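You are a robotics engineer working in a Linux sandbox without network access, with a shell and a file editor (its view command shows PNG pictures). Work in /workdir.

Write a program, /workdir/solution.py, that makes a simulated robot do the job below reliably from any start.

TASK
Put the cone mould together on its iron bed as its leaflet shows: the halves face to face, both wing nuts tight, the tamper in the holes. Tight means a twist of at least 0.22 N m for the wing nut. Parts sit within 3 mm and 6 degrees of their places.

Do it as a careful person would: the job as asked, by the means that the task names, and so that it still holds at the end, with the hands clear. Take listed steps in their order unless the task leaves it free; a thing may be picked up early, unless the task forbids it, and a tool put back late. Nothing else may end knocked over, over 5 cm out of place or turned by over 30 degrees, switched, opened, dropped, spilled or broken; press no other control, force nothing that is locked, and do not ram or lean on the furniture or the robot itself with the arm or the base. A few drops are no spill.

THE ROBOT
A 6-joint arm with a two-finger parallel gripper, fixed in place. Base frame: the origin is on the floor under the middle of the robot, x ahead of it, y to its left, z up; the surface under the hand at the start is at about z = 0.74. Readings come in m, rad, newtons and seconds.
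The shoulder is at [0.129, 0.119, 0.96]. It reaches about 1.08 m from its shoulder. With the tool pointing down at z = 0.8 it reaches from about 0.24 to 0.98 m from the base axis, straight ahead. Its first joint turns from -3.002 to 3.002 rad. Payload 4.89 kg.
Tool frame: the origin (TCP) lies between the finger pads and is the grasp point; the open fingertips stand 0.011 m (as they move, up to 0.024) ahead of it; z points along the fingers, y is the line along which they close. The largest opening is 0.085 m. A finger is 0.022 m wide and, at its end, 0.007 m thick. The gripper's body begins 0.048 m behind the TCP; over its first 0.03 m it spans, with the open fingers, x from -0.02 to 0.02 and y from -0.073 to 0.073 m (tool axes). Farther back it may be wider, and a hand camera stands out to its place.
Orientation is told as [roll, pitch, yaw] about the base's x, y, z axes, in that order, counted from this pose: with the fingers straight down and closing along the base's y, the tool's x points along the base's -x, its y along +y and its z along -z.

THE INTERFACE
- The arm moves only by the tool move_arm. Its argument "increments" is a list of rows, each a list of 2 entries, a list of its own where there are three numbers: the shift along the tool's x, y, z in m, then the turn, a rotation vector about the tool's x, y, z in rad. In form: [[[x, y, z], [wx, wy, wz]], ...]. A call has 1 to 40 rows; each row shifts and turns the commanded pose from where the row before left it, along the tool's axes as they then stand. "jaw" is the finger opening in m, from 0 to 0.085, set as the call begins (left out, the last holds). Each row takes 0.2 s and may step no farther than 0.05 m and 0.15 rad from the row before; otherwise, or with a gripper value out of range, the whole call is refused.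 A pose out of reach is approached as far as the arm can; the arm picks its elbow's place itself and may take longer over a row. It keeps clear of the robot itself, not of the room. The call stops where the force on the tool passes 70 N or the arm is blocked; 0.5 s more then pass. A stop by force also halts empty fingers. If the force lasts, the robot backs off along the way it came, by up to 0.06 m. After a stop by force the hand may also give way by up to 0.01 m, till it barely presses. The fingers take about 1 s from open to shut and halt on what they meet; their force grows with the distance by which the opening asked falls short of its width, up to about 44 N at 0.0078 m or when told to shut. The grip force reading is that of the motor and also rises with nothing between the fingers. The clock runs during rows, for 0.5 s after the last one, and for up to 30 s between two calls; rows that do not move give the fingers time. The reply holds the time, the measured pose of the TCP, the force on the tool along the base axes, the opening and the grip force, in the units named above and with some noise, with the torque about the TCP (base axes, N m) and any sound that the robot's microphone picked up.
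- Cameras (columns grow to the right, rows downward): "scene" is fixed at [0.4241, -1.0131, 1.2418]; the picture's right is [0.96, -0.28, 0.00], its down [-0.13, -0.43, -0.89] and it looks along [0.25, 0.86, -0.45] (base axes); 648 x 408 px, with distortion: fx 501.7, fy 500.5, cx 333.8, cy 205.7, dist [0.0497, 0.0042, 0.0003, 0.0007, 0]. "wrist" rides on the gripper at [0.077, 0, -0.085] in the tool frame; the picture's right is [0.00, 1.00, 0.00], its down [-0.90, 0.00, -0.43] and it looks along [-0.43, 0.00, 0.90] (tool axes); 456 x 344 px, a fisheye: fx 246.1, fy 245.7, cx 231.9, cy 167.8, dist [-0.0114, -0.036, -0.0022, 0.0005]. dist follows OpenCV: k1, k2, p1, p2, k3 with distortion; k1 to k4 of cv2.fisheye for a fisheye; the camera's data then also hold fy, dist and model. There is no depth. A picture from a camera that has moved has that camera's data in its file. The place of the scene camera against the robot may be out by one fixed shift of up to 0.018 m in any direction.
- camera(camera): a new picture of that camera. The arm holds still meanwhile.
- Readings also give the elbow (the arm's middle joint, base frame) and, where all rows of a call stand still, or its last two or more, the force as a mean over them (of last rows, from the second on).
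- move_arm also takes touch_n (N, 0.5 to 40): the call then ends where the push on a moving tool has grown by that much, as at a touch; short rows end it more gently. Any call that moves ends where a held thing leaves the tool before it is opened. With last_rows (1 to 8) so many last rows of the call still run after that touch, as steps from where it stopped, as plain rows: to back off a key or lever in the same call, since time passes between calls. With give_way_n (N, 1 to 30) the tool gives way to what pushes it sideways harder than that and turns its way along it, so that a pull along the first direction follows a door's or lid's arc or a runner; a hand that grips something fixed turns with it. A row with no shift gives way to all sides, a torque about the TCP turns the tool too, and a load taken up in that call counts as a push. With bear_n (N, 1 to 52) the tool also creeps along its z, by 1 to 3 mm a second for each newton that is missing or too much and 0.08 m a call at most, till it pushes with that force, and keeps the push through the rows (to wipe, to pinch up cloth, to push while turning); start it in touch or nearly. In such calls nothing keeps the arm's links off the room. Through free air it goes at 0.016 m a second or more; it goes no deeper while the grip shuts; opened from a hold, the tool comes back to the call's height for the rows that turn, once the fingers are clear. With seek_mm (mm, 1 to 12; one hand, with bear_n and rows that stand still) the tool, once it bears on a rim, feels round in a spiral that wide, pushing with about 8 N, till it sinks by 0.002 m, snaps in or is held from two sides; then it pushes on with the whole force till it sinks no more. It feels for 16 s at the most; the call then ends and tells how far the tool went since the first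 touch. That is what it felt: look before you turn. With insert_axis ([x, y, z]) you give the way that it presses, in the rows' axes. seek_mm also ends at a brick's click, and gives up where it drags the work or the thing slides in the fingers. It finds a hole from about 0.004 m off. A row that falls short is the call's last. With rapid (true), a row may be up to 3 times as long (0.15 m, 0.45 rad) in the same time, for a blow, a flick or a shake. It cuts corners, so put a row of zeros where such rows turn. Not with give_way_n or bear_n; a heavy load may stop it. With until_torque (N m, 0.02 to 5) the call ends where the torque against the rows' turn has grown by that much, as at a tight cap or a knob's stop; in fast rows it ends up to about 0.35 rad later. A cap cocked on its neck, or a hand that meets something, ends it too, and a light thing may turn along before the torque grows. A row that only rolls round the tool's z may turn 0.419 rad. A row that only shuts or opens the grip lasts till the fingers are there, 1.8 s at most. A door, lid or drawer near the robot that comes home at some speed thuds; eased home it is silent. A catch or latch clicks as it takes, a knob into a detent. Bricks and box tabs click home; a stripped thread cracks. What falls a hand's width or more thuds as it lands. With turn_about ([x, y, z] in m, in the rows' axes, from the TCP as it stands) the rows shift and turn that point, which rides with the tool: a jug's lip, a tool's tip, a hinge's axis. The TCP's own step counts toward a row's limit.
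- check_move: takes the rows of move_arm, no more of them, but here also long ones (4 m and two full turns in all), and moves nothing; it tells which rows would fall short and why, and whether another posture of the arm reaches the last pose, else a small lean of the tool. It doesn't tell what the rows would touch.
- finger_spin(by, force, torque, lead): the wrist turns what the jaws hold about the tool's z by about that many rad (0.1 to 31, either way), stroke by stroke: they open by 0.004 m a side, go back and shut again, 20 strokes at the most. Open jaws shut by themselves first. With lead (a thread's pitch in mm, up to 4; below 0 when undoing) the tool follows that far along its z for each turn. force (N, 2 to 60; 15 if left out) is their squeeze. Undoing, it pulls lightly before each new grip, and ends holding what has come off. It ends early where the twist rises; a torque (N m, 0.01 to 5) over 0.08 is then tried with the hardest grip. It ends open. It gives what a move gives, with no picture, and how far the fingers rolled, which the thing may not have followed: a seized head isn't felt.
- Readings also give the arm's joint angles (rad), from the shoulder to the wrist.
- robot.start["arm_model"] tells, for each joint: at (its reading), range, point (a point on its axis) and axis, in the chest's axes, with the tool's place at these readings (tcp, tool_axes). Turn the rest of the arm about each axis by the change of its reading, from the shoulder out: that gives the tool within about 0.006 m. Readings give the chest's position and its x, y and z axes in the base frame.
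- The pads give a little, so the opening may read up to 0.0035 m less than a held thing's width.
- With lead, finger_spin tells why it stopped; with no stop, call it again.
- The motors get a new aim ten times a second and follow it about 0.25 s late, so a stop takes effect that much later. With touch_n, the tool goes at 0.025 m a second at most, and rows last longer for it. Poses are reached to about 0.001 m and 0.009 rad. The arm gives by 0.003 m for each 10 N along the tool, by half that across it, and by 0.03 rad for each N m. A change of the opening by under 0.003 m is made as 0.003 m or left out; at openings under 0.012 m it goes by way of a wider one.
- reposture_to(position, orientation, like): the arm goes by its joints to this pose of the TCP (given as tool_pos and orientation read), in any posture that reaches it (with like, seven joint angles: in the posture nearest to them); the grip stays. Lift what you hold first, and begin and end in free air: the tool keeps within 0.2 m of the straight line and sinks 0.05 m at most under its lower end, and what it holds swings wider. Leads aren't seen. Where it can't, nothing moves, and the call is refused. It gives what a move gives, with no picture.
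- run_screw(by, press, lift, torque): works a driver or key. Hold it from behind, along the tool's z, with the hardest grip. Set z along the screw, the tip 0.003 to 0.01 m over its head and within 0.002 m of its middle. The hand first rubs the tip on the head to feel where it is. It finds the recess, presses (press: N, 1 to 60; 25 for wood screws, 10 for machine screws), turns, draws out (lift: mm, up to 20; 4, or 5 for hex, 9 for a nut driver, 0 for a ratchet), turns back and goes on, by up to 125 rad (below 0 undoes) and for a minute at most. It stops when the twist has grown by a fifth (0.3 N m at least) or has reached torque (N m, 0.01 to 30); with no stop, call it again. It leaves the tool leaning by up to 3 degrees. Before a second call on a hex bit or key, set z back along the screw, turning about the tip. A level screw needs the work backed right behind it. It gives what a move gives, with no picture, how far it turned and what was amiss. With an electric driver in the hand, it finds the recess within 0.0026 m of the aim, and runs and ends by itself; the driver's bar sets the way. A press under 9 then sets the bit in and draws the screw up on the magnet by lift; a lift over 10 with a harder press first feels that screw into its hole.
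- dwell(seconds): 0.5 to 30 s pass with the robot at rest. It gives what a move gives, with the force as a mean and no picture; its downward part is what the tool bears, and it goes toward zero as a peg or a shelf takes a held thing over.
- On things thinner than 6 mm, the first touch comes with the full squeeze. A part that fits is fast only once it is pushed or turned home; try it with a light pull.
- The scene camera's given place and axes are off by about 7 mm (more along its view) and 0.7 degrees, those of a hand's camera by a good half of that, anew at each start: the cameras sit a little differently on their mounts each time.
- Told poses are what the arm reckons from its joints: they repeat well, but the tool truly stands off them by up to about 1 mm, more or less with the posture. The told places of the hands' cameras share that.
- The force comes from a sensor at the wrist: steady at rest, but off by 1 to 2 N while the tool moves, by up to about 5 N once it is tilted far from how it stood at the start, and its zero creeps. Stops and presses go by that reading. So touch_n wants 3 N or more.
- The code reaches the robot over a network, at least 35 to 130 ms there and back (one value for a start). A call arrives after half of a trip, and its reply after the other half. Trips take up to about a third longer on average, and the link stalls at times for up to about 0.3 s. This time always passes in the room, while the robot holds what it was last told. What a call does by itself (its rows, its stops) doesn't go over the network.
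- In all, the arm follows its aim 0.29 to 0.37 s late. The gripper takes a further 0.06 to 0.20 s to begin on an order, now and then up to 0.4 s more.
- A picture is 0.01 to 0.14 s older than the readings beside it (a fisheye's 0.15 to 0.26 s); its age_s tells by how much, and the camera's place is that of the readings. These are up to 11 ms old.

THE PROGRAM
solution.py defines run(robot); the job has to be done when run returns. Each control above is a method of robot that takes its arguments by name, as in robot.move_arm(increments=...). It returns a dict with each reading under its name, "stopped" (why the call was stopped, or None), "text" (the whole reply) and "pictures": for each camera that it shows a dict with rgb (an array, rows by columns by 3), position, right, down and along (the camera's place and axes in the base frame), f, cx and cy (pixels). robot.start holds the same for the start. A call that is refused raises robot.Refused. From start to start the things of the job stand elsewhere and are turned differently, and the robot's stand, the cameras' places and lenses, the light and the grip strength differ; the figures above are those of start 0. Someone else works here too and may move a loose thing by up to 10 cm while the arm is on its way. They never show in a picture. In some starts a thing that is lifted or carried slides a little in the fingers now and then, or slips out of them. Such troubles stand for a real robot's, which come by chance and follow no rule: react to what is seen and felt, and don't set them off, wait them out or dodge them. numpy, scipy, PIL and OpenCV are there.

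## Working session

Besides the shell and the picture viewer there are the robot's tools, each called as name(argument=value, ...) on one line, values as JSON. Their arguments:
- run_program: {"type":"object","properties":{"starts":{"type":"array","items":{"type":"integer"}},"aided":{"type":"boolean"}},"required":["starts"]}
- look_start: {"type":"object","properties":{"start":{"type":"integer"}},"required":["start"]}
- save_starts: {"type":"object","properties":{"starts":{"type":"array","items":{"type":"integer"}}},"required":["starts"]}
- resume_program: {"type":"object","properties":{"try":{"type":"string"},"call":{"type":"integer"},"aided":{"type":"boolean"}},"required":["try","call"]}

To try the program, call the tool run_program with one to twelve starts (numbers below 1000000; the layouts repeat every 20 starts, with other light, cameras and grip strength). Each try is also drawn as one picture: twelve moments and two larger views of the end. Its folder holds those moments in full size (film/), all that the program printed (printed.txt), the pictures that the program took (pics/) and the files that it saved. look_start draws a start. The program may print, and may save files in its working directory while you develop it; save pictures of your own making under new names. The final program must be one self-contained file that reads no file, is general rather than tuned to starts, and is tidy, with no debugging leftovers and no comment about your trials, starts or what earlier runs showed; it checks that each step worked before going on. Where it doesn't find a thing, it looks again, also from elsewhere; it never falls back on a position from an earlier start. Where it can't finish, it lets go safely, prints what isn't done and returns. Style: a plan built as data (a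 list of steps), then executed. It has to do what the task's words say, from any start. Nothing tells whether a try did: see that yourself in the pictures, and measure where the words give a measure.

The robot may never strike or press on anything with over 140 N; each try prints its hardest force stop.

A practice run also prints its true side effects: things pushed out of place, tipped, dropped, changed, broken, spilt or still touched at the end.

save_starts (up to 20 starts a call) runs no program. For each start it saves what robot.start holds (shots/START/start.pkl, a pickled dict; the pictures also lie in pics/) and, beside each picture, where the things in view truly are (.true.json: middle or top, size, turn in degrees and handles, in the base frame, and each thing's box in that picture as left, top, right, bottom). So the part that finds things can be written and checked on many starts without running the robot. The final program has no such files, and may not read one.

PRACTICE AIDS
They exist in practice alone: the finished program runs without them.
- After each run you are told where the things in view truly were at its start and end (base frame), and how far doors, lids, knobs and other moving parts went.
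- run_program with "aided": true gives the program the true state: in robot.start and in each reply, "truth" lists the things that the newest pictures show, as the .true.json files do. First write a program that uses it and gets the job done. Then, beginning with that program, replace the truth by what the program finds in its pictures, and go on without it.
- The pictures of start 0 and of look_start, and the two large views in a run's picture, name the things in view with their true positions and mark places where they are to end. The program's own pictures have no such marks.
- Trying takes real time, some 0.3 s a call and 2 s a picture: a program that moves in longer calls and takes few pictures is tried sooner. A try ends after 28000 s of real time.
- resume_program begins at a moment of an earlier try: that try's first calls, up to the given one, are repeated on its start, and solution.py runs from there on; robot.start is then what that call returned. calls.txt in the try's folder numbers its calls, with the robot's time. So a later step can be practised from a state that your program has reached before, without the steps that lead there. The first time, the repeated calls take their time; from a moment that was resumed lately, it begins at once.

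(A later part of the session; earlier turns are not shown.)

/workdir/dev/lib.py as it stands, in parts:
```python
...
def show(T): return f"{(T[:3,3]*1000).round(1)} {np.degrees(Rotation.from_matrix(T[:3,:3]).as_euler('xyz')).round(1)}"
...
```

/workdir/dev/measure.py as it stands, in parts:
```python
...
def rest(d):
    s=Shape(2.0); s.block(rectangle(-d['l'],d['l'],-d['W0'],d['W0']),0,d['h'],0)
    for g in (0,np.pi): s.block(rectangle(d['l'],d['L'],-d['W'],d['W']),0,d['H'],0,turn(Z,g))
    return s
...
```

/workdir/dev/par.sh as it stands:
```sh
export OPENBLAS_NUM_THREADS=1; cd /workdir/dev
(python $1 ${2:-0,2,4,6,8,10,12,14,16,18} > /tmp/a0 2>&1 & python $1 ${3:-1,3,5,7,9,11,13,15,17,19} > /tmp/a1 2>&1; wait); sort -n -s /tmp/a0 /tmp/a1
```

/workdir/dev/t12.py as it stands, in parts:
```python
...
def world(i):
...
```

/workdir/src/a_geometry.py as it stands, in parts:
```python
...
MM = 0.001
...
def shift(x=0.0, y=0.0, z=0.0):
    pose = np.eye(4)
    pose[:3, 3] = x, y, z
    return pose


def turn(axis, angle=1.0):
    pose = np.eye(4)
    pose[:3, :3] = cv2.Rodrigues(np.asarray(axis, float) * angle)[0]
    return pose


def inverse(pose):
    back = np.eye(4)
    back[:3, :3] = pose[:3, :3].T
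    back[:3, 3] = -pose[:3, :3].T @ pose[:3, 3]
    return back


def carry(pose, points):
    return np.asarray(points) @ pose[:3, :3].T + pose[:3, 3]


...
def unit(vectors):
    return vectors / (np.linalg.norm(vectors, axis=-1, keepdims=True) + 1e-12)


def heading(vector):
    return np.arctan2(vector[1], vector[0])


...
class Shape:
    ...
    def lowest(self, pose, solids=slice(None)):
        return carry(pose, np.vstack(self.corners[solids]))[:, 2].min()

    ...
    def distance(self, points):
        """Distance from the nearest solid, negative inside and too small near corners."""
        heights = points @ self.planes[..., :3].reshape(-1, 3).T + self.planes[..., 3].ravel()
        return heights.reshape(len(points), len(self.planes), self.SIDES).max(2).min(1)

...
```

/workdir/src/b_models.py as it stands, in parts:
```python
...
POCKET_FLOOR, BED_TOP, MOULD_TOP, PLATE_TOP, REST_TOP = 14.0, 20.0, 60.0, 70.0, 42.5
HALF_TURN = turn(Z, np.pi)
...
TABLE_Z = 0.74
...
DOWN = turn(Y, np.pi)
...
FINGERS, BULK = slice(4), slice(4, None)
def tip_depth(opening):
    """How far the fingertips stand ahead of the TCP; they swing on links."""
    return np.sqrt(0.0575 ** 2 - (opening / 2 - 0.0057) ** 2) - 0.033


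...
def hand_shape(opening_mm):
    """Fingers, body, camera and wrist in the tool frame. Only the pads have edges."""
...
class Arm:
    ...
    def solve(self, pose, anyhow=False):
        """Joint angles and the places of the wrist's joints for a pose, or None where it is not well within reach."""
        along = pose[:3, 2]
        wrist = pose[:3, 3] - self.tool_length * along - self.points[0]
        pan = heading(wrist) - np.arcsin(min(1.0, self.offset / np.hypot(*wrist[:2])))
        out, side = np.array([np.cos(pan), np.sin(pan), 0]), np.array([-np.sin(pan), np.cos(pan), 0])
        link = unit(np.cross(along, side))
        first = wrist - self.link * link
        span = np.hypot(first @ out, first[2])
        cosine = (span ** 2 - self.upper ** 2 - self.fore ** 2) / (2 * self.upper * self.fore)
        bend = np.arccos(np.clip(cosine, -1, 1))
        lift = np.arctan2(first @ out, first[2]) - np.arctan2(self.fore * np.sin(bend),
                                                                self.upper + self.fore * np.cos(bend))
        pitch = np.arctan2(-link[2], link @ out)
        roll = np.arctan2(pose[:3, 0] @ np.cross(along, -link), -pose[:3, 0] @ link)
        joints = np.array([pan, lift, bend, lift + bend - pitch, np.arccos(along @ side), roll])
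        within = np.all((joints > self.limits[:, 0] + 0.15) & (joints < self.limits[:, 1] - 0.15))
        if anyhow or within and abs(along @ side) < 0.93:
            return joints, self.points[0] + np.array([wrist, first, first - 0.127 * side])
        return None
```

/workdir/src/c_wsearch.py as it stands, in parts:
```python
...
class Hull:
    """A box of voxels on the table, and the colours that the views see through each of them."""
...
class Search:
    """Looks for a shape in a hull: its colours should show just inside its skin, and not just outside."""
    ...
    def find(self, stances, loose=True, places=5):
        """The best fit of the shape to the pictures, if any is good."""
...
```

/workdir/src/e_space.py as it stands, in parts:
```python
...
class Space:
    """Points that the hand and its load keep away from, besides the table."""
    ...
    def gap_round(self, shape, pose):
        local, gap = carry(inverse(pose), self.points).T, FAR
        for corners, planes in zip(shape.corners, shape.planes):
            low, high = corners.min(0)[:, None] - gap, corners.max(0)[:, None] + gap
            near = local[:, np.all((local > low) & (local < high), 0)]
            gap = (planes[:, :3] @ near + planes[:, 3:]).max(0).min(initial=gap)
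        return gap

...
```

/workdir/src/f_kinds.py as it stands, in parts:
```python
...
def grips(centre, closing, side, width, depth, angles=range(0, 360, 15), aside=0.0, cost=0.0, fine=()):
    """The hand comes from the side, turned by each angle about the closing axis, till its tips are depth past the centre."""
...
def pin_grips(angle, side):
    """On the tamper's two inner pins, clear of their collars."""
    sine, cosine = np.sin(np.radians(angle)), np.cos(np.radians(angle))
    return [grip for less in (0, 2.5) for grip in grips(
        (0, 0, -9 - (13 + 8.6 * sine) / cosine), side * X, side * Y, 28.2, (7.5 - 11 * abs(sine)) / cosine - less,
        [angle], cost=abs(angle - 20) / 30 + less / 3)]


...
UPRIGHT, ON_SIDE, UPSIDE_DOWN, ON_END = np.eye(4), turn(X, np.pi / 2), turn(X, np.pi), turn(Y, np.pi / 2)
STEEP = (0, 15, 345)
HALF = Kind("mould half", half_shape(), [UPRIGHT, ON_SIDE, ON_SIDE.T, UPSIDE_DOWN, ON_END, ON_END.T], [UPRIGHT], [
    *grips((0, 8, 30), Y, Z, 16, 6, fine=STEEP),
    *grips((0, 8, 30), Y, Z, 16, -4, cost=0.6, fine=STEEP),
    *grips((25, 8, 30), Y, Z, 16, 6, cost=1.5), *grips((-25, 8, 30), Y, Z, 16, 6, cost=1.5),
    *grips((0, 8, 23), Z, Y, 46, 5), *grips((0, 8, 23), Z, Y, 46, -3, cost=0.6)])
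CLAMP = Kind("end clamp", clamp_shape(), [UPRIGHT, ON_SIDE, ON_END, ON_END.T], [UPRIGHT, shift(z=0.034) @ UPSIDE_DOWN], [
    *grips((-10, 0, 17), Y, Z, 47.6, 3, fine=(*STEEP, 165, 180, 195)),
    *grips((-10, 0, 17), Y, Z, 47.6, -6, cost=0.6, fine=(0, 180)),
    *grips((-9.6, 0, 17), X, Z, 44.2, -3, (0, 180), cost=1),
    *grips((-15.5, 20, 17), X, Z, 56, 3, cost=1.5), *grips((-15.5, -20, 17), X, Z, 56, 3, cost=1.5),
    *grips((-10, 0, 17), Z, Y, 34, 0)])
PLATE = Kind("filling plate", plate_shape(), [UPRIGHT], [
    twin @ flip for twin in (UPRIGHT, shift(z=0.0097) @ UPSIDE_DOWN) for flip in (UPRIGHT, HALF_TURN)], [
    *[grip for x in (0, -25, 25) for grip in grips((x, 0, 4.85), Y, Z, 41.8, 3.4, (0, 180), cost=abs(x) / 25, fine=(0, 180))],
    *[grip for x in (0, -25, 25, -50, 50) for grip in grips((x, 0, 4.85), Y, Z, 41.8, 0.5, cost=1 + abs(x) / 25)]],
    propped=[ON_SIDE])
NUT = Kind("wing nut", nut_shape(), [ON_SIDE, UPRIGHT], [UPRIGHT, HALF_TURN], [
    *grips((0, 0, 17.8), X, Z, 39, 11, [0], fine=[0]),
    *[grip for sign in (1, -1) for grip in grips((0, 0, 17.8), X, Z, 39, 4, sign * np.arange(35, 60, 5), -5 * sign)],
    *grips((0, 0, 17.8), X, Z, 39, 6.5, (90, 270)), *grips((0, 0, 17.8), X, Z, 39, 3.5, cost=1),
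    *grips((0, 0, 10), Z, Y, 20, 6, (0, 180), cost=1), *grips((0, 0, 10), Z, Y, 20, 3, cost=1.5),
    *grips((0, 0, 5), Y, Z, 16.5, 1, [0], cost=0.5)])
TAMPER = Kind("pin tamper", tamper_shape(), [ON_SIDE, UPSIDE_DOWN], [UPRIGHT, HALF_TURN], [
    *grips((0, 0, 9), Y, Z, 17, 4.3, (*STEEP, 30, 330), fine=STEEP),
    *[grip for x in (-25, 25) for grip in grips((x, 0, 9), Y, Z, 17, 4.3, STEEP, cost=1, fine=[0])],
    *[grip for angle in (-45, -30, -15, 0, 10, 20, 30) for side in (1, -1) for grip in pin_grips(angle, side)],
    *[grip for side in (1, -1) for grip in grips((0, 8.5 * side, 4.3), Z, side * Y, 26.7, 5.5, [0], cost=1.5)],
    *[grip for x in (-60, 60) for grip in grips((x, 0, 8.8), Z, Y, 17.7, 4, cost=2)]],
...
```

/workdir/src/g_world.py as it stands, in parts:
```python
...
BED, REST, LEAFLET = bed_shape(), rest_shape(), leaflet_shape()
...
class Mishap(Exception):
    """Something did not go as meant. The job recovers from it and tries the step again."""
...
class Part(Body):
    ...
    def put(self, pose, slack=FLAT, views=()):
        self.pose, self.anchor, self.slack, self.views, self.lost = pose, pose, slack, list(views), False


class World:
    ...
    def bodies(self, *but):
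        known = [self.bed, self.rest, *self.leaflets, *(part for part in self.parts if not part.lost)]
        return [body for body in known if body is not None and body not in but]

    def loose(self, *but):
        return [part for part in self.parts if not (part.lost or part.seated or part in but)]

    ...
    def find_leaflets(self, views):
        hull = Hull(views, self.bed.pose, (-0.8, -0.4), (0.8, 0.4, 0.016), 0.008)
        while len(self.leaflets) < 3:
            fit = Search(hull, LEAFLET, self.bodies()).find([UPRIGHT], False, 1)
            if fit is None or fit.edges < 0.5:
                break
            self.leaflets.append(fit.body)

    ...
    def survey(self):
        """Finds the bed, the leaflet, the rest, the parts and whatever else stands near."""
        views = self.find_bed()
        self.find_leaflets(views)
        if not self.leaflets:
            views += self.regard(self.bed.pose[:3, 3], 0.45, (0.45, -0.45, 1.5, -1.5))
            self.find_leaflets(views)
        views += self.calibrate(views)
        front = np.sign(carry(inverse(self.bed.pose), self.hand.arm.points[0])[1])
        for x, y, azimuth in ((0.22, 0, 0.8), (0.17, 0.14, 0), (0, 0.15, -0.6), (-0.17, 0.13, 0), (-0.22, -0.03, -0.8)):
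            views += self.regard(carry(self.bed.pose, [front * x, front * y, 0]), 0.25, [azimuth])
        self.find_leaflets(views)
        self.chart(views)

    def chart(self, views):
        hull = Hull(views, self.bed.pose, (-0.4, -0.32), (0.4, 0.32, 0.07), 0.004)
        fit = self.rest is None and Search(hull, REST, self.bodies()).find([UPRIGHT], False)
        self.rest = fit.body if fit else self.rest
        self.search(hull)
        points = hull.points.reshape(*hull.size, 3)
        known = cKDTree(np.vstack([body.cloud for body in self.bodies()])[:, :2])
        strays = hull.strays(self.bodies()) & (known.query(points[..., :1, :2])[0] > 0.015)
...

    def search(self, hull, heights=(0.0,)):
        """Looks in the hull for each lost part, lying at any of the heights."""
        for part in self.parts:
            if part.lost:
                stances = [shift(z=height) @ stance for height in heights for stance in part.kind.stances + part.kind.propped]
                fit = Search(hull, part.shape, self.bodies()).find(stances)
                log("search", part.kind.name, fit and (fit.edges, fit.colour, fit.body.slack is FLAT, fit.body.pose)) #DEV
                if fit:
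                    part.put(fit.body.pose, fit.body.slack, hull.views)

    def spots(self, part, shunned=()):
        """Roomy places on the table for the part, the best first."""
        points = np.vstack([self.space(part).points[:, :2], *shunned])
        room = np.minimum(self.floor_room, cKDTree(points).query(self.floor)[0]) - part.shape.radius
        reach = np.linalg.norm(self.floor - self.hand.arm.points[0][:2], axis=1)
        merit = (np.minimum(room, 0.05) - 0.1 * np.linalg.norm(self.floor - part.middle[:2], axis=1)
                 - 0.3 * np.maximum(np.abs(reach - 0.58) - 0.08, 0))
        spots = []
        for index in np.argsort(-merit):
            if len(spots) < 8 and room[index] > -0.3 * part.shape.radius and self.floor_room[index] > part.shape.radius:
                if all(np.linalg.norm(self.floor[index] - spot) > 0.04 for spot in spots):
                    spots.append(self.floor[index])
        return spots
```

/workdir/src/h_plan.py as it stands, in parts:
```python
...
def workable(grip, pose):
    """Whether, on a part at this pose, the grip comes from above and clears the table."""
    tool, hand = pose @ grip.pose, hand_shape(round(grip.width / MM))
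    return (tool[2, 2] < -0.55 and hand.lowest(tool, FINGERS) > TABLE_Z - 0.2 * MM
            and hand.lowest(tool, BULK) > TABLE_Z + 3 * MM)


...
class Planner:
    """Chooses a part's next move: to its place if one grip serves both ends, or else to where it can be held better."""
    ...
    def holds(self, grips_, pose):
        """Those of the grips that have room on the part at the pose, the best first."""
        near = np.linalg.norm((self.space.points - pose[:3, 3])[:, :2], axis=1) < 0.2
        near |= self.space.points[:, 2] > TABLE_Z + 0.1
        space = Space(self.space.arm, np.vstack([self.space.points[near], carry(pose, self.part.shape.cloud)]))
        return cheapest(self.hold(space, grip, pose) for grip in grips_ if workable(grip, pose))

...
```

```bash
cd /workdir/dev; cat > t14.py <<'EOF'
from t13 import *
def why(W,p,g,pose,op,skip=()):
    T=pose@g.pose; H=hand_shape(round(op/MM)); out=[]
    if W.hand.arm.solve(T) is None: return 'IK'
    for n,P in [('self',carry(pose,p.shape.cloud)),('bed',W.bed.cloud),('rest',W.rest.cloud),('stray',W.strays),('board',carry(W.leaflets[0].pose,BOARD))]+[(q.kind.name[-5:],q.cloud) for q in W.parts if q is not p and q not in skip]:
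        if not len(P): continue
        L=carry(inverse(T),P); d=np.array([(pl[:,:3]@L.T+pl[:,3:]).max(0).min() for pl in H.planes])
        if d.min()<.005: out.append('%s:%.1f@%d'%(n,d.min()*1000,d.argmin()))
    return ' '.join(out)
if __name__=='__main__':
  W,S=world(0); p=W.parts[5]
  for ang in (10,20,30):
    for g in pin_grips(ang,1)[:2]:
        for tw in (UPRIGHT,HALF_TURN):
            pose=W.rest.pose@tw@TIPPED_ON_REST; print(ang,workable(g,pose),why(W,p,g,pose,.0352),'|',why(W,p,g,pose@g.pose@shift(z=-.025)@inverse(g.pose),.0352))
  for i,k in ((2,'nut'),(2,'tamper'),(4,'nut'),(5,'nut'),(16,'nut')):
    W,S=world(i)
    for p in W.parts:
        if p.kind.name.endswith(k):
            hs=Planner(W,p).holds(p.kind.grips,p.pose); print(i,k,show(inverse(W.bed.pose)@p.pose),len(hs),[round(h.cost,1) for h in hs[:4]])
            if not hs:
                for g in p.kind.grips:
                    if workable(g,p.pose) and (p.pose@g.pose)[2,2]<-.9 and (p.pose@g.pose)[0,0]>0: print('    w%.0f tilt %.0f'%(g.width*1000,np.degrees(np.arccos(-(p.pose@g.pose)[2,2]))),why(W,p,g,p.pose,g.width+.007))
EOF
python t14.py
```

```text
10 True self:2.1@2 | self:2.1@2
10 True self:2.1@2 bed:-4.7@6 | self:2.1@2
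10 True self:2.1@0 | self:2.1@0
10 True self:2.1@0 bed:-4.7@6 | self:2.1@0
20 True self:2.2@2 | self:2.2@2
20 True self:2.2@2 bed:4.3@7 | self:2.2@2
20 True self:2.2@0 | self:2.2@0
20 True self:2.2@0 bed:4.3@7 | self:2.2@0
30 True self:2.3@2 | self:2.3@2
30 True self:2.3@2 | self:2.3@2
30 True self:2.3@0 | self:2.3@0
30 True self:2.3@0 | self:2.3@0
2 nut [146.49  -2.82   7.9 ] [  90.      0.   -115.68] 0 []
    w39 tilt 0 self:3.7@0 bed:0.2@2
    w39 tilt 15 IK
    w39 tilt 0 self:3.7@0 bed:0.2@2
    w39 tilt 15 self:3.7@0 bed:-7.2@5
    w20 tilt 0 self:2.4@0 bed:-0.5@4 rest:0.3@2
    w20 tilt 0 self:2.4@0 bed:-0.5@4 rest:0.8@2
    w20 tilt 15 self:1.9@0 bed:2.7@1 rest:0.3@2
    w20 tilt 15 self:1.9@0 bed:-18.9@4 rest:2.2@2
2 nut [194.69  82.59   7.9 ] [  90.     -0.   -138.22] 10 [np.float64(2.1), np.float64(2.3), np.float64(2.5), np.float64(2.7)]
2 tamper [-69.27 -64.27  13.64] [110.95   0.43   4.39] 0 []
    w28 tilt 24 IK
    w28 tilt 24 IK
    w28 tilt 9 IK
    w28 tilt 9 IK
    w28 tilt 6 IK
    w28 tilt 6 IK
    w28 tilt 21 IK
    w28 tilt 21 IK
    w27 tilt 21 IK
    w18 tilt 21 IK
    w18 tilt 21 IK
4 nut [88.5  87.78  7.9 ] [ 90.    -0.   122.02] 23 [np.float64(0.5), np.float64(0.5), np.float64(1.4), np.float64(1.4)]
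4 nut [-12.21 104.     7.9 ] [90.    0.    7.43] 12 [np.float64(0.4), np.float64(1.4), np.float64(1.5), np.float64(1.5)]
5 nut [134.6  -47.22   7.9 ] [90.   -0.    7.11] 0 []
    w39 tilt 0 IK
    w39 tilt 15 IK
    w39 tilt 0 IK
    w39 tilt 15 IK
    w20 tilt 0 IK
    w20 tilt 0 IK
    w20 tilt 15 IK
    w20 tilt 15 IK
5 nut [116.26  89.42   7.9 ] [  90.     -0.   -170.02] 13 [np.float64(0.4), np.float64(1.4), np.float64(1.5), np.float64(1.5)]
16 nut [63.64 97.66  7.9 ] [90.    0.   61.48] 23 [np.float64(0.4), np.float64(0.4), np.float64(1.4), np.float64(1.4)]
16 nut [137.24  -4.59   7.9 ] [ 90.     0.   -45.38] 0 []
    w39 tilt 0 self:3.7@2 bed:-9.3@4 rest:3.5@3
    w39 tilt 15 self:3.7@0 bed:-3.1@0 rest:4.0@3
    w39 tilt 0 self:3.7@2 bed:-9.3@4
    w39 tilt 15 self:3.7@0 bed:-19.3@4
    w20 tilt 0 self:2.4@0 bed:-1.5@1 rest:4.4@3
    w20 tilt 0 self:2.4@0 bed:-1.5@1
    w20 tilt 15 self:1.9@0 bed:-5.6@4
    w20 tilt 15 self:1.9@0 bed:-0.4@1 rest:4.4@3
```

```bash
cd /workdir/dev; cat > t15.py <<'EOF'
from t14 import *
for i,k in ((2,'tamper'),(5,'nut')):
    W,S=world(i)
    for p in W.parts:
        if p.kind.name.endswith(k) and not Planner(W,p).holds(p.kind.grips,p.pose):
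            print(i,show(p.pose),show(W.bed.pose),W.hand.arm.points[0])
            for g in p.kind.grips:
                if workable(g,p.pose) and (p.pose@g.pose)[2,2]<-.85: print('    w%.0f tilt %.0f'%(g.width*1000,np.degrees(np.arccos(-(p.pose@g.pose)[2,2]))),W.hand.arm.solve(p.pose@g.pose,True)[0][[2,5]].round(2),why(W,p,g,p.pose,g.width+.007))
EOF
python t15.py | grep -v "3.[01].*IK"
```

```text
2 [528.71 728.04 753.64] [110.95   0.43 139.39] [434.29 731.57 740.  ] [  0.   0. 135.] [0.06 0.   0.96]
    w28 tilt 24 [ 1.35 -0.02] self:2.2@2 bed:-3.6@5
    w28 tilt 24 [ 1.35 -0.02] self:4.2@0 bed:-3.6@5
    w28 tilt 9 [ 1.09 -0.02] self:-0.1@0 bed:-1.9@0
    w28 tilt 9 [ 1.09 -0.02] self:0.7@2 bed:0.3@0
    w28 tilt 6 [ 0.7  -0.02] self:-0.4@0 bed:-2.0@0
    w28 tilt 6 [ 0.69 -0.02] self:0.1@2 bed:0.5@0
    w28 tilt 21 [ 0.   -0.01] IK
    w28 tilt 21 [ 0.   -0.01] IK
    w28 tilt 31 [ 0.   -0.01] IK
    w28 tilt 31 [ 0.   -0.01] IK
    w27 tilt 21 [0.   1.56] IK
    w27 tilt 21 [ 0.   -1.58] IK
    w18 tilt 21 [0.  1.5] IK
    w18 tilt 21 [ 0.   -1.64] IK
    w18 tilt 21 [0.   1.62] IK
    w18 tilt 21 [ 0.   -1.52] IK
5 [443.19 861.16 747.9 ] [ 90.    -0.   142.08] [504.9  732.56 740.  ] [ -0.    -0.   134.96] [0.06 0.   0.96]
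    w39 tilt 0 [0.  0.1] IK
    w39 tilt 15 [0.54 0.1 ] self:3.7@2 rest:-3.0@1
    w39 tilt 0 [0.  0.1] IK
    w39 tilt 15 [0.   0.09] IK
    w20 tilt 0 [0.   1.67] IK
    w20 tilt 0 [ 0.   -1.47] IK
    w20 tilt 0 [0.   1.67] IK
    w20 tilt 0 [ 0.   -1.47] IK
    w20 tilt 15 [0.  1.6] IK
    w20 tilt 15 [ 0.   -1.54] IK
    w20 tilt 30 [0.   1.52] IK
    w20 tilt 30 [ 0.   -1.62] IK
    w20 tilt 30 [0.   1.84] IK
    w20 tilt 30 [ 0.  -1.3] IK
    w20 tilt 15 [0.   1.75] IK
    w20 tilt 15 [ 0.   -1.39] IK
```

```bash
cd /workdir/dev; cat > t16.py <<'EOF'
from t14 import *
for i in range(20):
    W,S=world(i); A=W.hand.arm; out=[]
    if i==0: print(A.upper,A.fore,A.link,A.tool_length,A.offset,A.points[0])
    for x in (-.088,.088):
        for z in (.0835+.0068+.0215+.012,.070+.004+.0244):
            p=carry(W.bed.pose,[x,0,z]); u=unit((p-A.points[0])*[1,1,0])
            m=max(d for d in np.arange(-.05,.35,.001) if A.solve(shift(*(p+d*u))@turn(Z,heading(u))@DOWN,True)[0][2]>.035)
            out.append('%4.0f'%(m*1000))
    print(i,*out,'chest',np.round(S['start']['chest position'],3))
EOF
python t16.py
```

```text
0.4250018633789272 0.39200390836458043 0.09999913101289193 0.24205002298434777 0.1339885992290601 [ 0.06 -0.    0.96]
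0  155  159   80   84 chest [ 0.   -0.    0.96]
1  125  129  171  175 chest [ 0.   -0.    0.96]
2  114  118   60   64 chest [-0.    0.    0.96]
3  172  177  126  130 chest [-0.   -0.    0.96]
4   23   27  -16  -12 chest [ 0.   -0.    0.96]
5   73   77   31   35 chest [0.   0.   0.96]
6  113  118   60   64 chest [ 0.   -0.    0.96]
7  122  126   78   83 chest [-0.   -0.    0.96]
8  114  118   60   64 chest [ 0.   -0.    0.96]
9   60   65  114  118 chest [-0.    0.    0.96]
10  172  176  125  129 chest [-0.   -0.    0.96]
11  122  126  175  179 chest [-0.   -0.    0.96]
12   47   51   79   83 chest [ 0.   -0.    0.96]
13   35   39  148  152 chest [0.   0.   0.96]
14  123  127   79   83 chest [0.   0.   0.96]
15  175  179  122  126 chest [ 0.   -0.    0.96]
16  131  135  108  112 chest [ 0.   -0.    0.96]
17   46   50   14   18 chest [0.   0.   0.96]
18   79   83   47   51 chest [0.   0.   0.96]
19  113  117   59   63 chest [ 0.   -0.    0.96]
```

```bash
cd /workdir; cat > src/h_plan.py <<'EOF'


# ------------------------------------------------------------------ choosing grips

TIPPED_ON_REST = shift(0, -0.009, REST_TOP * MM) @ turn(X, np.radians(35)) @ shift(y=0.009)


@dataclass(eq=False)
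class Hold:
    """A grip that has room on a part at some pose. reach: where the tool goes for it, in the part's frame."""
    grip: Grip
    reach: np.ndarray
    pose: np.ndarray
    opening: float
    cost: float


@dataclass(eq=False)
class Move:
    """A part is taken by one hold and let go at the other. If that is not its place, it comes to lie at result."""
    part: Part
    take: Hold
    give: Hold
    cost: float
    result: np.ndarray = None


def workable(grip, pose):
    """Whether, on a part at this pose, the grip comes from above and clears the table."""
    tool, hand = pose @ grip.pose, hand_shape(round(grip.width / MM))
    return (tool[2, 2] < -0.55 and hand.lowest(tool, FINGERS) > TABLE_Z - 0.2 * MM
            and hand.lowest(tool, BULK) > TABLE_Z + 3 * MM)


def standoff(tool, share=1.0):
    """The pose back along the tool from which the hand comes in, with its tips above all loose parts."""
    return tool @ shift(z=-share * max(0.025, (TABLE_Z + 0.055 - carry(tool, 0.02 * Z)[2]) / -tool[2, 2]))


def cheapest(options):
    return sorted(filter(None, options), key=lambda option: option.cost)


class Planner:
    """Chooses a part's next move: to its place if one grip serves both ends, or else to where it can be held better."""

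    def __init__(self, world, part, *ignored):
        self.world, self.part, self.kind = world, part, part.kind
        self.space = world.space(part, *ignored)
        self.loose = Space(None, np.vstack([np.zeros((0, 3))] + [other.cloud for other in world.loose(part, *ignored)]))

    def space_at(self, pose):
        near = np.linalg.norm((self.space.points - pose[:3, 3])[:, :2], axis=1) < 0.25
        near |= self.space.points[:, 2] > TABLE_Z + 0.1
        return Space(self.space.arm, np.vstack([self.space.points[near], carry(pose, self.part.shape.cloud)]))

    @staticmethod
    def hold(space, grip, reach, pose, cost=0.0):
        tool = pose @ reach
        gap, opening = max(((space.gap(tool, grip.width + spare), grip.width + spare) for spare in (7 * MM, 11 * MM, 18 * MM)),
                           key=lambda option: option[0] - 0.05 * option[1])
        for share in (0.2, 0.5, 1):
            gap = min(gap, space.gap(standoff(tool, share), opening)) if gap > 1.5 * MM else 0.0
        if gap <= 1.5 * MM:
            return None
        bend, roll = space.arm.solve(tool)[0][[2, 5]]
        strain = 2 * (1 + tool[2, 2]) + 3 * max(0.0, 0.5 - bend) + max(0.0, abs(roll) - 2.4)
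        return Hold(grip, reach, pose, opening, cost + grip.cost + strain + 4 * MM / gap)

    def holds(self, grips_, pose):
        """Those of the grips that have room on the part at the pose, the best first."""
        space = self.space_at(pose)
        return cheapest(self.hold(space, grip, grip.pose, pose) for grip in grips_ if workable(grip, pose))

    def skewed(self):
        """Holds that meet the part at a slant; it swings into line as the jaws close."""
        pose, space = self.part.pose, self.space_at(self.part.pose)
        slants = itertools.product((0, 0.25, -0.25, 0.5, -0.5), (0, 0.15, -0.15, 0.3, -0.3, 0.5, -0.5))
        for grip, (twist, lean) in itertools.product(self.kind.grips, list(slants)):
            pads = shift(z=tip_depth(grip.width) - 4 * MM)
            tool = pose @ grip.pose @ pads @ turn(Z, twist) @ turn(X, lean) @ inverse(pads)
            if tool[2, 2] < -0.85:
                sunk = TABLE_Z + 0.5 * MM - hand_shape(round(grip.width / MM)).lowest(tool, FINGERS)
                tool = shift(z=max(0.0, sunk)) @ tool
                x, y, z = carry(inverse(tool @ pads), self.part.cloud).T
                between = y[(np.abs(x) < 0.01) & (z < 2 * MM) & (np.abs(y) < grip.width / 2 + 6 * MM)]
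                if min(between.max(initial=0), -between.min(initial=0)) > grip.width / 2 - 1.5 * MM:
                    yield self.hold(space, grip, inverse(pose) @ tool, pose, 60 * self.part.shape.radius * abs(twist) + 4 * abs(lean))

    def takes(self, skew=False):
        if self.loose.gap_round(self.part.shape, shift(z=5 * MM) @ self.part.pose) < -2 * MM:
            return []
        return cheapest(self.skewed()) if skew else self.holds(self.kind.grips, self.part.pose)

    def gives(self, places, hover):
        """The fine holds on the part at any of the places, to which it comes straight down from so far above."""
        fine = [grip for grip in self.kind.grips if grip.fine]
        return [hold for place in places if self.loose.gap_round(self.part.shape, place) > 3 * MM
                for twin in self.kind.twins for hold in self.holds(fine, place @ twin)
                if self.space.gap(shift(z=hover + 0.008) @ hold.pose @ hold.reach, hold.grip.width) > 2 * MM]

    def choose(self, gives=None, skew=False):
        """The next move toward one of the holds at the part's place; with none, a move aside. None if there is none."""
        takes = self.takes(skew)
        direct = cheapest(Move(self.part, take, give, take.cost + give.cost)
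                          for take in takes for give in gives or () if take.grip is give.grip and not skew)
        if direct or not takes or gives == []:
            return direct[0] if direct else None
        spots = self.world.spots(self.part)
        for berths in self.berths([give.grip for give in gives] if gives else [g for g in self.kind.grips if g.fine]):
            moves = []
            for spot in spots:
                moves = cheapest(moves + [move for berth in berths for move in self.stagings(takes, spot, *berth)])
                if moves and (spot is not spots[0] or moves[0].cost < takes[0].cost + 13):
                    break
            if moves:
                return moves[0]
        return None

    def berths(self, wanted):
        """Ways to set the part down, by the number of moves then left: on the rest or not, its pose when let go,
        its pose afterwards, and the grips that lead on from there."""
        ways = [(False, stance @ twin, stance @ twin) for stance in self.kind.stances for twin in self.kind.twins]
        if self.kind is TAMPER and self.world.rest is not None:
            ways += [(True, TIPPED_ON_REST @ twin, shift(z=REST_TOP * MM) @ twin) for twin in self.kind.twins]
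        table = shift(z=TABLE_Z)
        for _ in range(3):
            onward = [[grip for grip in dict.fromkeys(wanted) if workable(grip, table @ way[2])] for way in ways]
            berths = [(*way, grips_) for way, grips_ in zip(ways, onward) if grips_]
            yield berths
            ways = [way for way, grips_ in zip(ways, onward) if not grips_]
            wanted = [grip for grip in self.kind.grips if any(workable(grip, table @ berth[1]) for berth in berths)]

    def stagings(self, takes, spot, on_rest, release, result, onward):
        """Moves that set the part down in this way, on the rest or at the spot."""
        if on_rest:
            frames = [self.world.rest.pose @ twin for twin in (UPRIGHT, HALF_TURN)]
        else:
            frames = [shift(*spot, TABLE_Z) @ turn(Z, yaw) @ shift(*-carry(result, self.part.shape.middle)[:2])
                      for yaw in np.arange(8) * np.pi / 4]
        takes = [take for take in takes if workable(take.grip, shift(z=TABLE_Z) @ release)][:6]
        onward = sorted(onward, key=lambda grip: grip.cost)[:8]
        for frame in frames if takes else ():
            if (self.loose if on_rest else self.space).gap_round(self.part.shape, frame @ release) > 8 * MM:
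                gives = self.holds(dict.fromkeys(take.grip for take in takes), frame @ release)
                for after in self.holds(onward, frame @ result)[:1] if gives else ():
                    yield from (Move(self.part, take, give, 10 + take.cost + give.cost + after.cost, frame @ result)
                                for take in takes for give in gives if take.grip is give.grip)


def next_move(world, parts, places=None, hover=0.0):
    """The best move of one of the parts toward the places (with none: aside), or of a part that is in the way."""
    def gives(planner):
        return None if places is None else planner.gives(places, hover)

    planners = [Planner(world, part) for part in parts]
    for skew in (False, True):
        for move in cheapest(planner.choose(gives(planner), skew) for planner in planners):
            return move
        for part in parts:
            for other in sorted(world.loose(part), key=lambda other: np.linalg.norm(other.middle - part.middle)):
                own, freed = Planner(world, part), Planner(world, part, other)
                if len(freed.takes()) > len(own.takes()) or len(gives(freed) or ()) > len(gives(own) or ()):
                    move = Planner(world, other).choose(None, skew)
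                    if move:
                        return move
    raise Mishap(f"no grip reaches the {parts[0].kind.name}")
EOF
python - <<'EOF'
def sub(f,a,b,n=1):
    s=open(f).read(); assert a in s,(f,a); open(f,'w').write(s.replace(a,b) if n==0 else s.replace(a,b,n))
sub('src/g_world.py','def spots(self, part, shunned=()):','def spots(self, part):')
sub('src/g_world.py','''        points = np.vstack([self.space(part).points[:, :2], *shunned])
''','''        points = np.vstack([self.space(part).points, carry(self.bed.pose, BED.cloud * [1.25, 1.6, 1])])[:, :2]
''')
sub('src/b_models.py','''        within = np.all((joints > self.limits[:, 0] + 0.15) & (joints < self.limits[:, 1] - 0.15))''','''        within = np.all((joints > self.limits[:, 0] + 0.1) & (joints < self.limits[:, 1] - 0.1))''')
sub('src/f_kinds.py','fine=(*STEEP, 165, 180, 195))','fine=(*STEEP, 30, 330, 150, 165, 180, 195, 210))')
sub('src/f_kinds.py','''    *grips((0, 0, 17.8), X, Z, 39, 11, [0], fine=[0]),
''','''    *grips((0, 0, 17.8), X, Z, 39, 11, [0], fine=[0]),
    *grips((0, 0, 17.8), X, Z, 39, 11, (10, -10), cost=3, fine=(10, -10)),
''')
EOF
cat > dev/t13.py <<'EOF'
from t12 import *
def tilt(h): return np.degrees(np.arccos(-(h.pose@h.reach)[2,2]))
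def sim(i):
    W,S=world(i); bed=W.bed.pose; txt='%2d'%i; t0=time.time()
    if carry(inverse(bed),W.hand.arm.points[0])[1]>0: bed=bed@HALF_TURN
    def do(m,kind):
        nonlocal txt; p=m.part; n=p.kind.name.split()[-1][0]
        txt+=' %s%s%s(%.0f>%.0f c%.0f)'%(n.upper() if m.result is None else n,'' if p.kind is kind else '!','' if m.take.reach is m.take.grip.pose else '~',tilt(m.take),tilt(m.give),m.take.cost+m.give.cost)
        p.put(m.give.pose if m.result is None else m.result); p.seated=m.result is None
    for p in W.parts[5:]:
        if BED.distance(carry(inverse(bed),p.cloud)).min()<.03:
            try: do(next_move(W,[p]),p.kind)
            except Mishap as e: txt+=' STUCK '+p.kind.name
    txt+=' |'
    steps=[(HALF,[shift(0,0,.014)],.009),(HALF,[HALF_TURN@shift(0,.019,.020)],.009),(CLAMP,[shift(.088,0,.02)],.066),(CLAMP,[HALF_TURN@shift(.088,0,.02)],.066),(PLATE,[shift(z=.06)],.026),
      (NUT,[shift(.088,0,.078)@turn(Z,a) for a in (0,.8,1.57,2.4)],.01),(NUT,[shift(-.088,0,.078)@turn(Z,a) for a in (0,.8,1.57,2.4)],.01),(TAMPER,[shift(z=.07)],.04)]
    for k,(kind,pl,hov) in enumerate(steps):
        pl=[bed@p for p in pl]
        for _ in range(5):
            try: m=next_move(W,[p for p in W.loose() if p.kind is kind],pl,hov)
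            except Mishap as e: txt+=' STUCK '+kind.name; break
            do(m,kind)
            if m.part.seated:
                if k==1: m.part.put(bed@HALF_TURN@shift(z=.014))
                break
    print(txt.replace('(0>0 c1)','').replace('45>45 c2','45'),'t%.0f'%(time.time()-t0),flush=True)
if __name__=='__main__':
    for i in map(int,sys.argv[1].split(',')): sim(i)
EOF
time bash dev/par.sh t13.py
```

```text
 0 | H H(0>0 c2) C C(15>15 c1) P n n(45) N n(45) N t(30>25 c4) T t52
 1 n(45) | H H(0>0 c2) C C t!(20>10 c4) P N n n(45) N t(30>25 c4) T t48
 2 t~(4>0 c8) n~(0>0 c2) | H H(0>0 c3) C C P n(35>55 c2) N n(50>40 c3) N t(30>25 c4) T t66
 3 t(22>10 c5) | H H(0>0 c2) C C P n n(45) N n(35>55 c3) N t(30>25 c4) T t50
 4 n | H(15>15 c1) H(0>0 c2) C C(15>15 c2) t!(13>10 c4) P n(45) N n(45>45 c3) N(10>10 c7) t(30>25 c5) T(15>15 c2) t45
 5 t(20>35 c4) n~(9>0 c5) | H H(0>0 c2) C C(15>15 c2) P n(45) N n(45) N T(15>15 c2) t42
 6 t(30>25 c5) | H H(0>0 c2) C C P n n(45) N n(45) N T t54
 7 n(45) | H H(15>15 c3) C C P N n(15>15 c3) n(45) N t(20>20 c3) t(20>20 c3) t(20>20 c3) t(20>20 c3) t(20>20 c3) t76
 8 n(35>55 c3) | H H(0>0 c2) C C P N n(45) N t(30>25 c4) T t32
 9 n | H H(0>0 c2) C C(15>15 c1) P n(45) N n(45) N t(0>0 c5) t(20>20 c3) t(20>20 c3) t(20>20 c3) t(20>20 c3) t73
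10 t(40>35 c6) n(35>55 c2) | H H(0>0 c2) C C P N n n(45) N T t35
11 n | H H(0>0 c3) C C P n n(45) N n(45) N t(20>20 c3) t(20>20 c3) t(20>20 c3) t(20>20 c3) t(20>20 c3) t92
12 t(24>35 c4) | H H(0>0 c3) C C P n(44>45 c2) N n(45) N T t42
13 t(20>35 c4) | H H(15>15 c3) c(45) C c(15>15 c4) C P n(45) N n(40>50 c2) N T t44
14 n(0>0 c3) n(15>15 c4) | H H(0>0 c2) C C P n(45) N n(45) N T(8>0 c3) t46
15 | H H(0>0 c2) C C P n n n(45) N n(45) N t(30>25 c4) T t51
16 n~(30>30 c7) | H H(0>0 c2) C C P n(0>0 c2) n(45) N n(40>50 c2) N t(30>25 c4) T t56
17 t(30>25 c4) n(0>0 c2) | H H(0>0 c3) C C P n(45) N n(45) N T(15>15 c2) t40
18 | H H(15>15 c3) C C P n n(45) N n(0>0 c3) n(45) N t(0>0 c5) t(30>25 c5) T t59
19 n(35>55 c3) | H H(0>0 c2) C C P N n(50>40 c2) N t(30>25 c6) T t32
real	9m8.206s
user	17m9.726s
sys	0m0.309s
```

```bash
cd /workdir/dev; cat > t17.py <<'EOF'
from t14 import *
for i in (7,9,11,0):
    W,S=world(i); bed=W.bed.pose; p=W.parts[5]
    for q,T in zip([W.parts[k] for k in (0,1,2,3,4,6,7)],[shift(z=.014),HALF_TURN@shift(z=.014),shift(.088,0,.02),HALF_TURN@shift(.088,0,.02),shift(z=.06),shift(.088,0,.07),shift(-.088,0,.07)]): q.put(bed@T); q.seated=True
    for ang in (20,30):
      for g in pin_grips(ang,1)[:2]:
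        for tw in (UPRIGHT,HALF_TURN):
            pose=W.rest.pose@tw@TIPPED_ON_REST; print(i,ang,why(W,p,g,pose,.0352),'|',why(W,p,g,standoff(pose@g.pose)@inverse(g.pose),.0352),'%.1f'%(W.space(p).gap(pose@g.pose,.0352)*1000))
    P=Planner(W,p); print('onward',[len(P.holds([g for g in TAMPER.grips if g.fine],W.rest.pose@shift(z=.0425)))])
EOF
python t17.py
```

```text
7 20 IK | IK -1000.0
7 20 self:2.2@2 bed:4.3@7  half:-2.9@10  half:-2.9@10 plate:-8.7@10 g nut:-5.0@6 | self:2.2@2 -8.7
7 20 IK | IK -1000.0
7 20 self:2.2@0 bed:4.3@7 plate:3.0@9 g nut:-10.1@9 | self:2.2@0 -10.1
7 30 IK | IK -1000.0
7 30 self:2.3@2 g nut:4.8@6 | self:2.3@2 4.8
7 30 IK | IK -1000.0
7 30 self:2.3@0 g nut:-1.0@9 | self:2.3@0 -1.0
onward [8]
9 20 self:2.2@2 bed:4.2@7  half:-2.8@10  half:-2.8@10 plate:-8.8@10 g nut:-5.1@6 | self:2.2@2 -8.8
9 20 IK | IK -1000.0
9 20 self:2.2@0 bed:4.2@7 plate:3.0@9 g nut:-10.2@9 | self:2.2@0 -10.2
9 20 IK | IK -1000.0
9 30 self:2.3@2 g nut:5.0@6 | self:2.3@2 5.0
9 30 IK | IK -1000.0
9 30 self:2.3@0 g nut:-1.0@9 | self:2.3@0 -1.0
9 30 IK | IK -1000.0
onward [8]
11 20 self:2.2@2 bed:4.2@7  half:-2.9@10  half:-2.9@10 plate:-8.6@10 g nut:-5.1@6 | self:2.2@2 -8.6
11 20 self:2.2@2 | self:2.2@2 -37.7
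11 20 self:2.2@0 bed:4.2@7 plate:2.9@9 g nut:-10.2@9 | self:2.2@0 -10.2
11 20 self:2.2@0 | self:2.2@0 -37.7
11 30 self:2.3@2 plate:5.0@10 | self:2.3@2 5.0
11 30 self:2.3@2 | self:2.3@2 -15.6
11 30 self:2.3@0 g nut:-1.1@9 | self:2.3@0 -1.1
11 30 self:2.3@0 | self:2.3@0 -15.6
onward [10]
0 20 self:2.2@2 | self:2.2@2 -39.5
0 20 self:2.2@2 bed:4.3@7  half:-2.9@10  half:-2.9@10 plate:-8.7@10 g nut:-5.0@6 | self:2.2@2 -8.7
0 20 self:2.2@0 | self:2.2@0 -39.5
0 20 self:2.2@0 bed:4.3@7 plate:3.0@9 g nut:-10.1@9 | self:2.2@0 -10.1
0 30 self:2.3@2 | self:2.3@2 -26.2
0 30 self:2.3@2 g nut:4.8@6 | self:2.3@2 4.8
0 30 self:2.3@0 | self:2.3@0 -26.2
0 30 self:2.3@0 g nut:-1.0@9 | self:2.3@0 -1.0
onward [10]
```

```bash
cd /workdir; cat > dev/ed.py <<'EOF'
def sub(f,a,b,n=1):
    f='/workdir/src/'+f if '/' not in f else f
    s=open(f).read(); assert a in s,(f,a); open(f,'w').write(s.replace(a,b) if n==0 else s.replace(a,b,n))
def cut(f,a,b,new):
    f='/workdir/src/'+f if '/' not in f else f
    s=open(f).read(); i=s.index(a); j=len(s) if b is None else s.index(b,i+1); open(f,'w').write(s[:i]+new+s[j:])
EOF
cd dev; python - <<'EOF'
from ed import *
cut('g_world.py','        self.find_leaflets(views)\n        self.chart(views)','    def search(self','''        self.find_leaflets(views)
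        hull = Hull(views, self.bed.pose, (-0.4, -0.32), (0.4, 0.32, 0.07), 0.004)
        fit = Search(hull, REST, self.bodies()).find([UPRIGHT], False)
        self.rest = fit and fit.body
        self.search(hull)
        self.chart(views)

    def chart(self, views):
        """Notes the things that are not of the job, and how much free table there is round each spot."""
        hull = Hull(views, self.bed.pose, (-0.42, -0.33), (0.42, 0.33, 0.2), 0.006)
        points = hull.points.reshape(*hull.size, 3)
        known = cKDTree(np.vstack([body.cloud for body in self.bodies()])[:, :2])
        strays = hull.strays(self.bodies()) & (known.query(points[..., :1, :2])[0] > 0.015)
        self.strays = points[strays & ~ndimage.binary_erosion(strays) & (points[..., 2] > TABLE_Z + 0.008)]
        room = ndimage.distance_transform_edt(np.pad((hull.top > 0) & ~strays[..., 0], 1))[1:-1, 1:-1] * hull.step
        self.floor, self.floor_room = points[::2, ::2, 0, :2].reshape(-1, 2), room[::2, ::2].ravel()

''')
cut('h_plan.py','    def berths(self','def next_move','''    def berths(self, wanted):
        """Ways to set the part down, grouped by the number of moves then left."""
        table, all_grips = shift(z=TABLE_Z), self.kind.grips
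        poses = [stance @ twin for stance in self.kind.stances for twin in self.kind.twins]
        left = [Berth(pose, pose, [grip for grip in all_grips if workable(grip, table @ pose)]) for pose in poses]
        if self.kind is TAMPER and self.world.rest is not None:
            for frame, twin in itertools.product((self.world.rest.pose, self.world.rest.pose @ HALF_TURN), self.kind.twins):
                puts = [hold.grip for hold in self.holds(all_grips, frame @ TIPPED_ON_REST @ twin) if not hold.grip.fine]
                left.append(Berth(TIPPED_ON_REST @ twin, shift(z=REST_TOP * MM) @ twin, puts, frame))
        for _ in range(3):
            for berth in left:
                berth.onward = [grip for grip in all_grips if grip in wanted and workable(grip, table @ berth.result)]
            berths, left = [berth for berth in left if berth.onward], [berth for berth in left if not berth.onward]
            yield berths
            wanted = {grip for berth in berths for grip in berth.puts}

    def stagings(self, takes, spot, berth):
        """Moves that set the part down in this way, on the rest or at the spot."""
        frames, space = [berth.frame], self.loose
        if berth.frame is None:
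            centred = shift(*-carry(berth.result, self.part.shape.middle)[:2])
            frames, space = [shift(*spot, TABLE_Z) @ turn(Z, yaw) @ centred for yaw in np.arange(8) * np.pi / 4], self.space
        takes = [take for take in takes if take.grip in berth.puts][:6]
        onward = cheapest(berth.onward)[:8]
        for frame in frames if takes else ():
            if space.gap_round(self.part.shape, frame @ berth.release) > 8 * MM:
                gives = self.holds(dict.fromkeys(take.grip for take in takes), frame @ berth.release)
                for after in self.holds(onward, frame @ berth.result)[:1] if gives else ():
                    yield from (Move(self.part, take, give, 10 + take.cost + give.cost + after.cost, frame @ berth.result)
                                for take in takes for give in gives if take.grip is give.grip)


''')
sub('h_plan.py','self.stagings(takes, spot, *berth)','self.stagings(takes, spot, berth)')
sub('h_plan.py','def workable(','''@dataclass(eq=False)
class Berth:
    """A way to set a part down, on the table or in a fixed frame: its pose when let go and afterwards,
    the grips that put it there and those that lead on from there."""
    release: np.ndarray
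    result: np.ndarray
    puts: list
    frame: np.ndarray = None
    onward: list = None


def workable(''')
sub('/workdir/dev/t13.py','''    for p in W.parts[5:]:
''','''    for _ in range(4):
        p=W.parts[5]
        if any(h.grip.fine for h in Planner(W,p).takes()): break
        try: do(next_move(W,[p]),p.kind)
        except Mishap as e: txt+=' STUCK '+p.kind.name; break
    for p in W.parts[6:]:
''')
EOF
rm -f chart*.pkl; time bash par.sh t13.py 0,2,4,6,8,10,12,14,16,18 1,3,5,7,9,11,13,15,17,19
```

```text
 0 t(20>35 c4) | H H(0>0 c2) C C(15>15 c1) P n n(45) N n(45) N T t51
 1 t(29>35 c5) n(45) | H H(0>0 c2) C C P N n n(45) N T t41
 2 t~(4>0 c8) t(20>35 c4) n~(0>0 c2) | H H(0>0 c3) C C P n(45) N n(50>40 c3) N T t65
 3 t(22>10 c5) t(20>35 c4) | H H(0>0 c2) C C P n n(45) N n(35>55 c3) N T t51
 4 t(13>10 c4) t(20>35 c4) n | H(15>15 c1) H(0>0 c2) C C(15>15 c2) P n(45) N n(45>45 c3) N(10>10 c7) T(15>15 c2) t42
 5 t(20>35 c4) n~(9>0 c5) | H H(0>0 c2) C C(15>15 c2) P n(45) N n(45) N T(15>15 c2) t42
 6 t(30>25 c5) | H H(0>0 c2) C C P n n(45) N n(45) N T t52
 7 t(20>35 c4) n(45) | H H(15>15 c3) C C P N n(15>15 c3) n(45) N T t35
 8 t(20>35 c4) n(35>55 c3) | H H(0>0 c2) C C P N n(45) N T t33
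 9 t(0>0 c5) t(20>35 c4) n | H H(0>0 c2) C C(15>15 c1) P n(45) N n(45) N T t41
10 t(40>35 c6) n(35>55 c2) | H H(0>0 c2) C C P N n n(45) N T t37
11 t(20>35 c4) n | H H(0>0 c3) C C P n n(45) N n(45) N T t61
12 t(24>35 c4) | H H(0>0 c3) C C P n(44>45 c2) N n(45) N T t38
13 t(20>35 c4) | H H(0>0 c2) c(45) C c(15>15 c4) C P n(45) N n(40>50 c2) N T t45
14 n(0>0 c3) n(15>15 c4) | H H(0>0 c2) C C P n(45) N n(45) N T(8>0 c3) t39
15 t(20>35 c4) | H H(0>0 c2) C C P n n n(45) N n(45) N T t50
16 t(20>35 c4) STUCK wing nut | H H(0>0 c2) C C P n(0>0 c2) n(45) N STUCK wing nut T t53
17 t(30>25 c4) n(0>0 c2) | H H(0>0 c3) C C P n(45) N n(45) N T(15>15 c2) t37
18 t(0>0 c5) t(30>25 c4) | H H(15>15 c3) C C P n n(45) N n(0>0 c3) n(45) N T t52
19 t(30>25 c4) n(35>55 c3) | H H(0>0 c2) C C P N n(50>40 c2) N T t29
real	8m3.437s
user	15m31.153s
sys	0m2.116s
```

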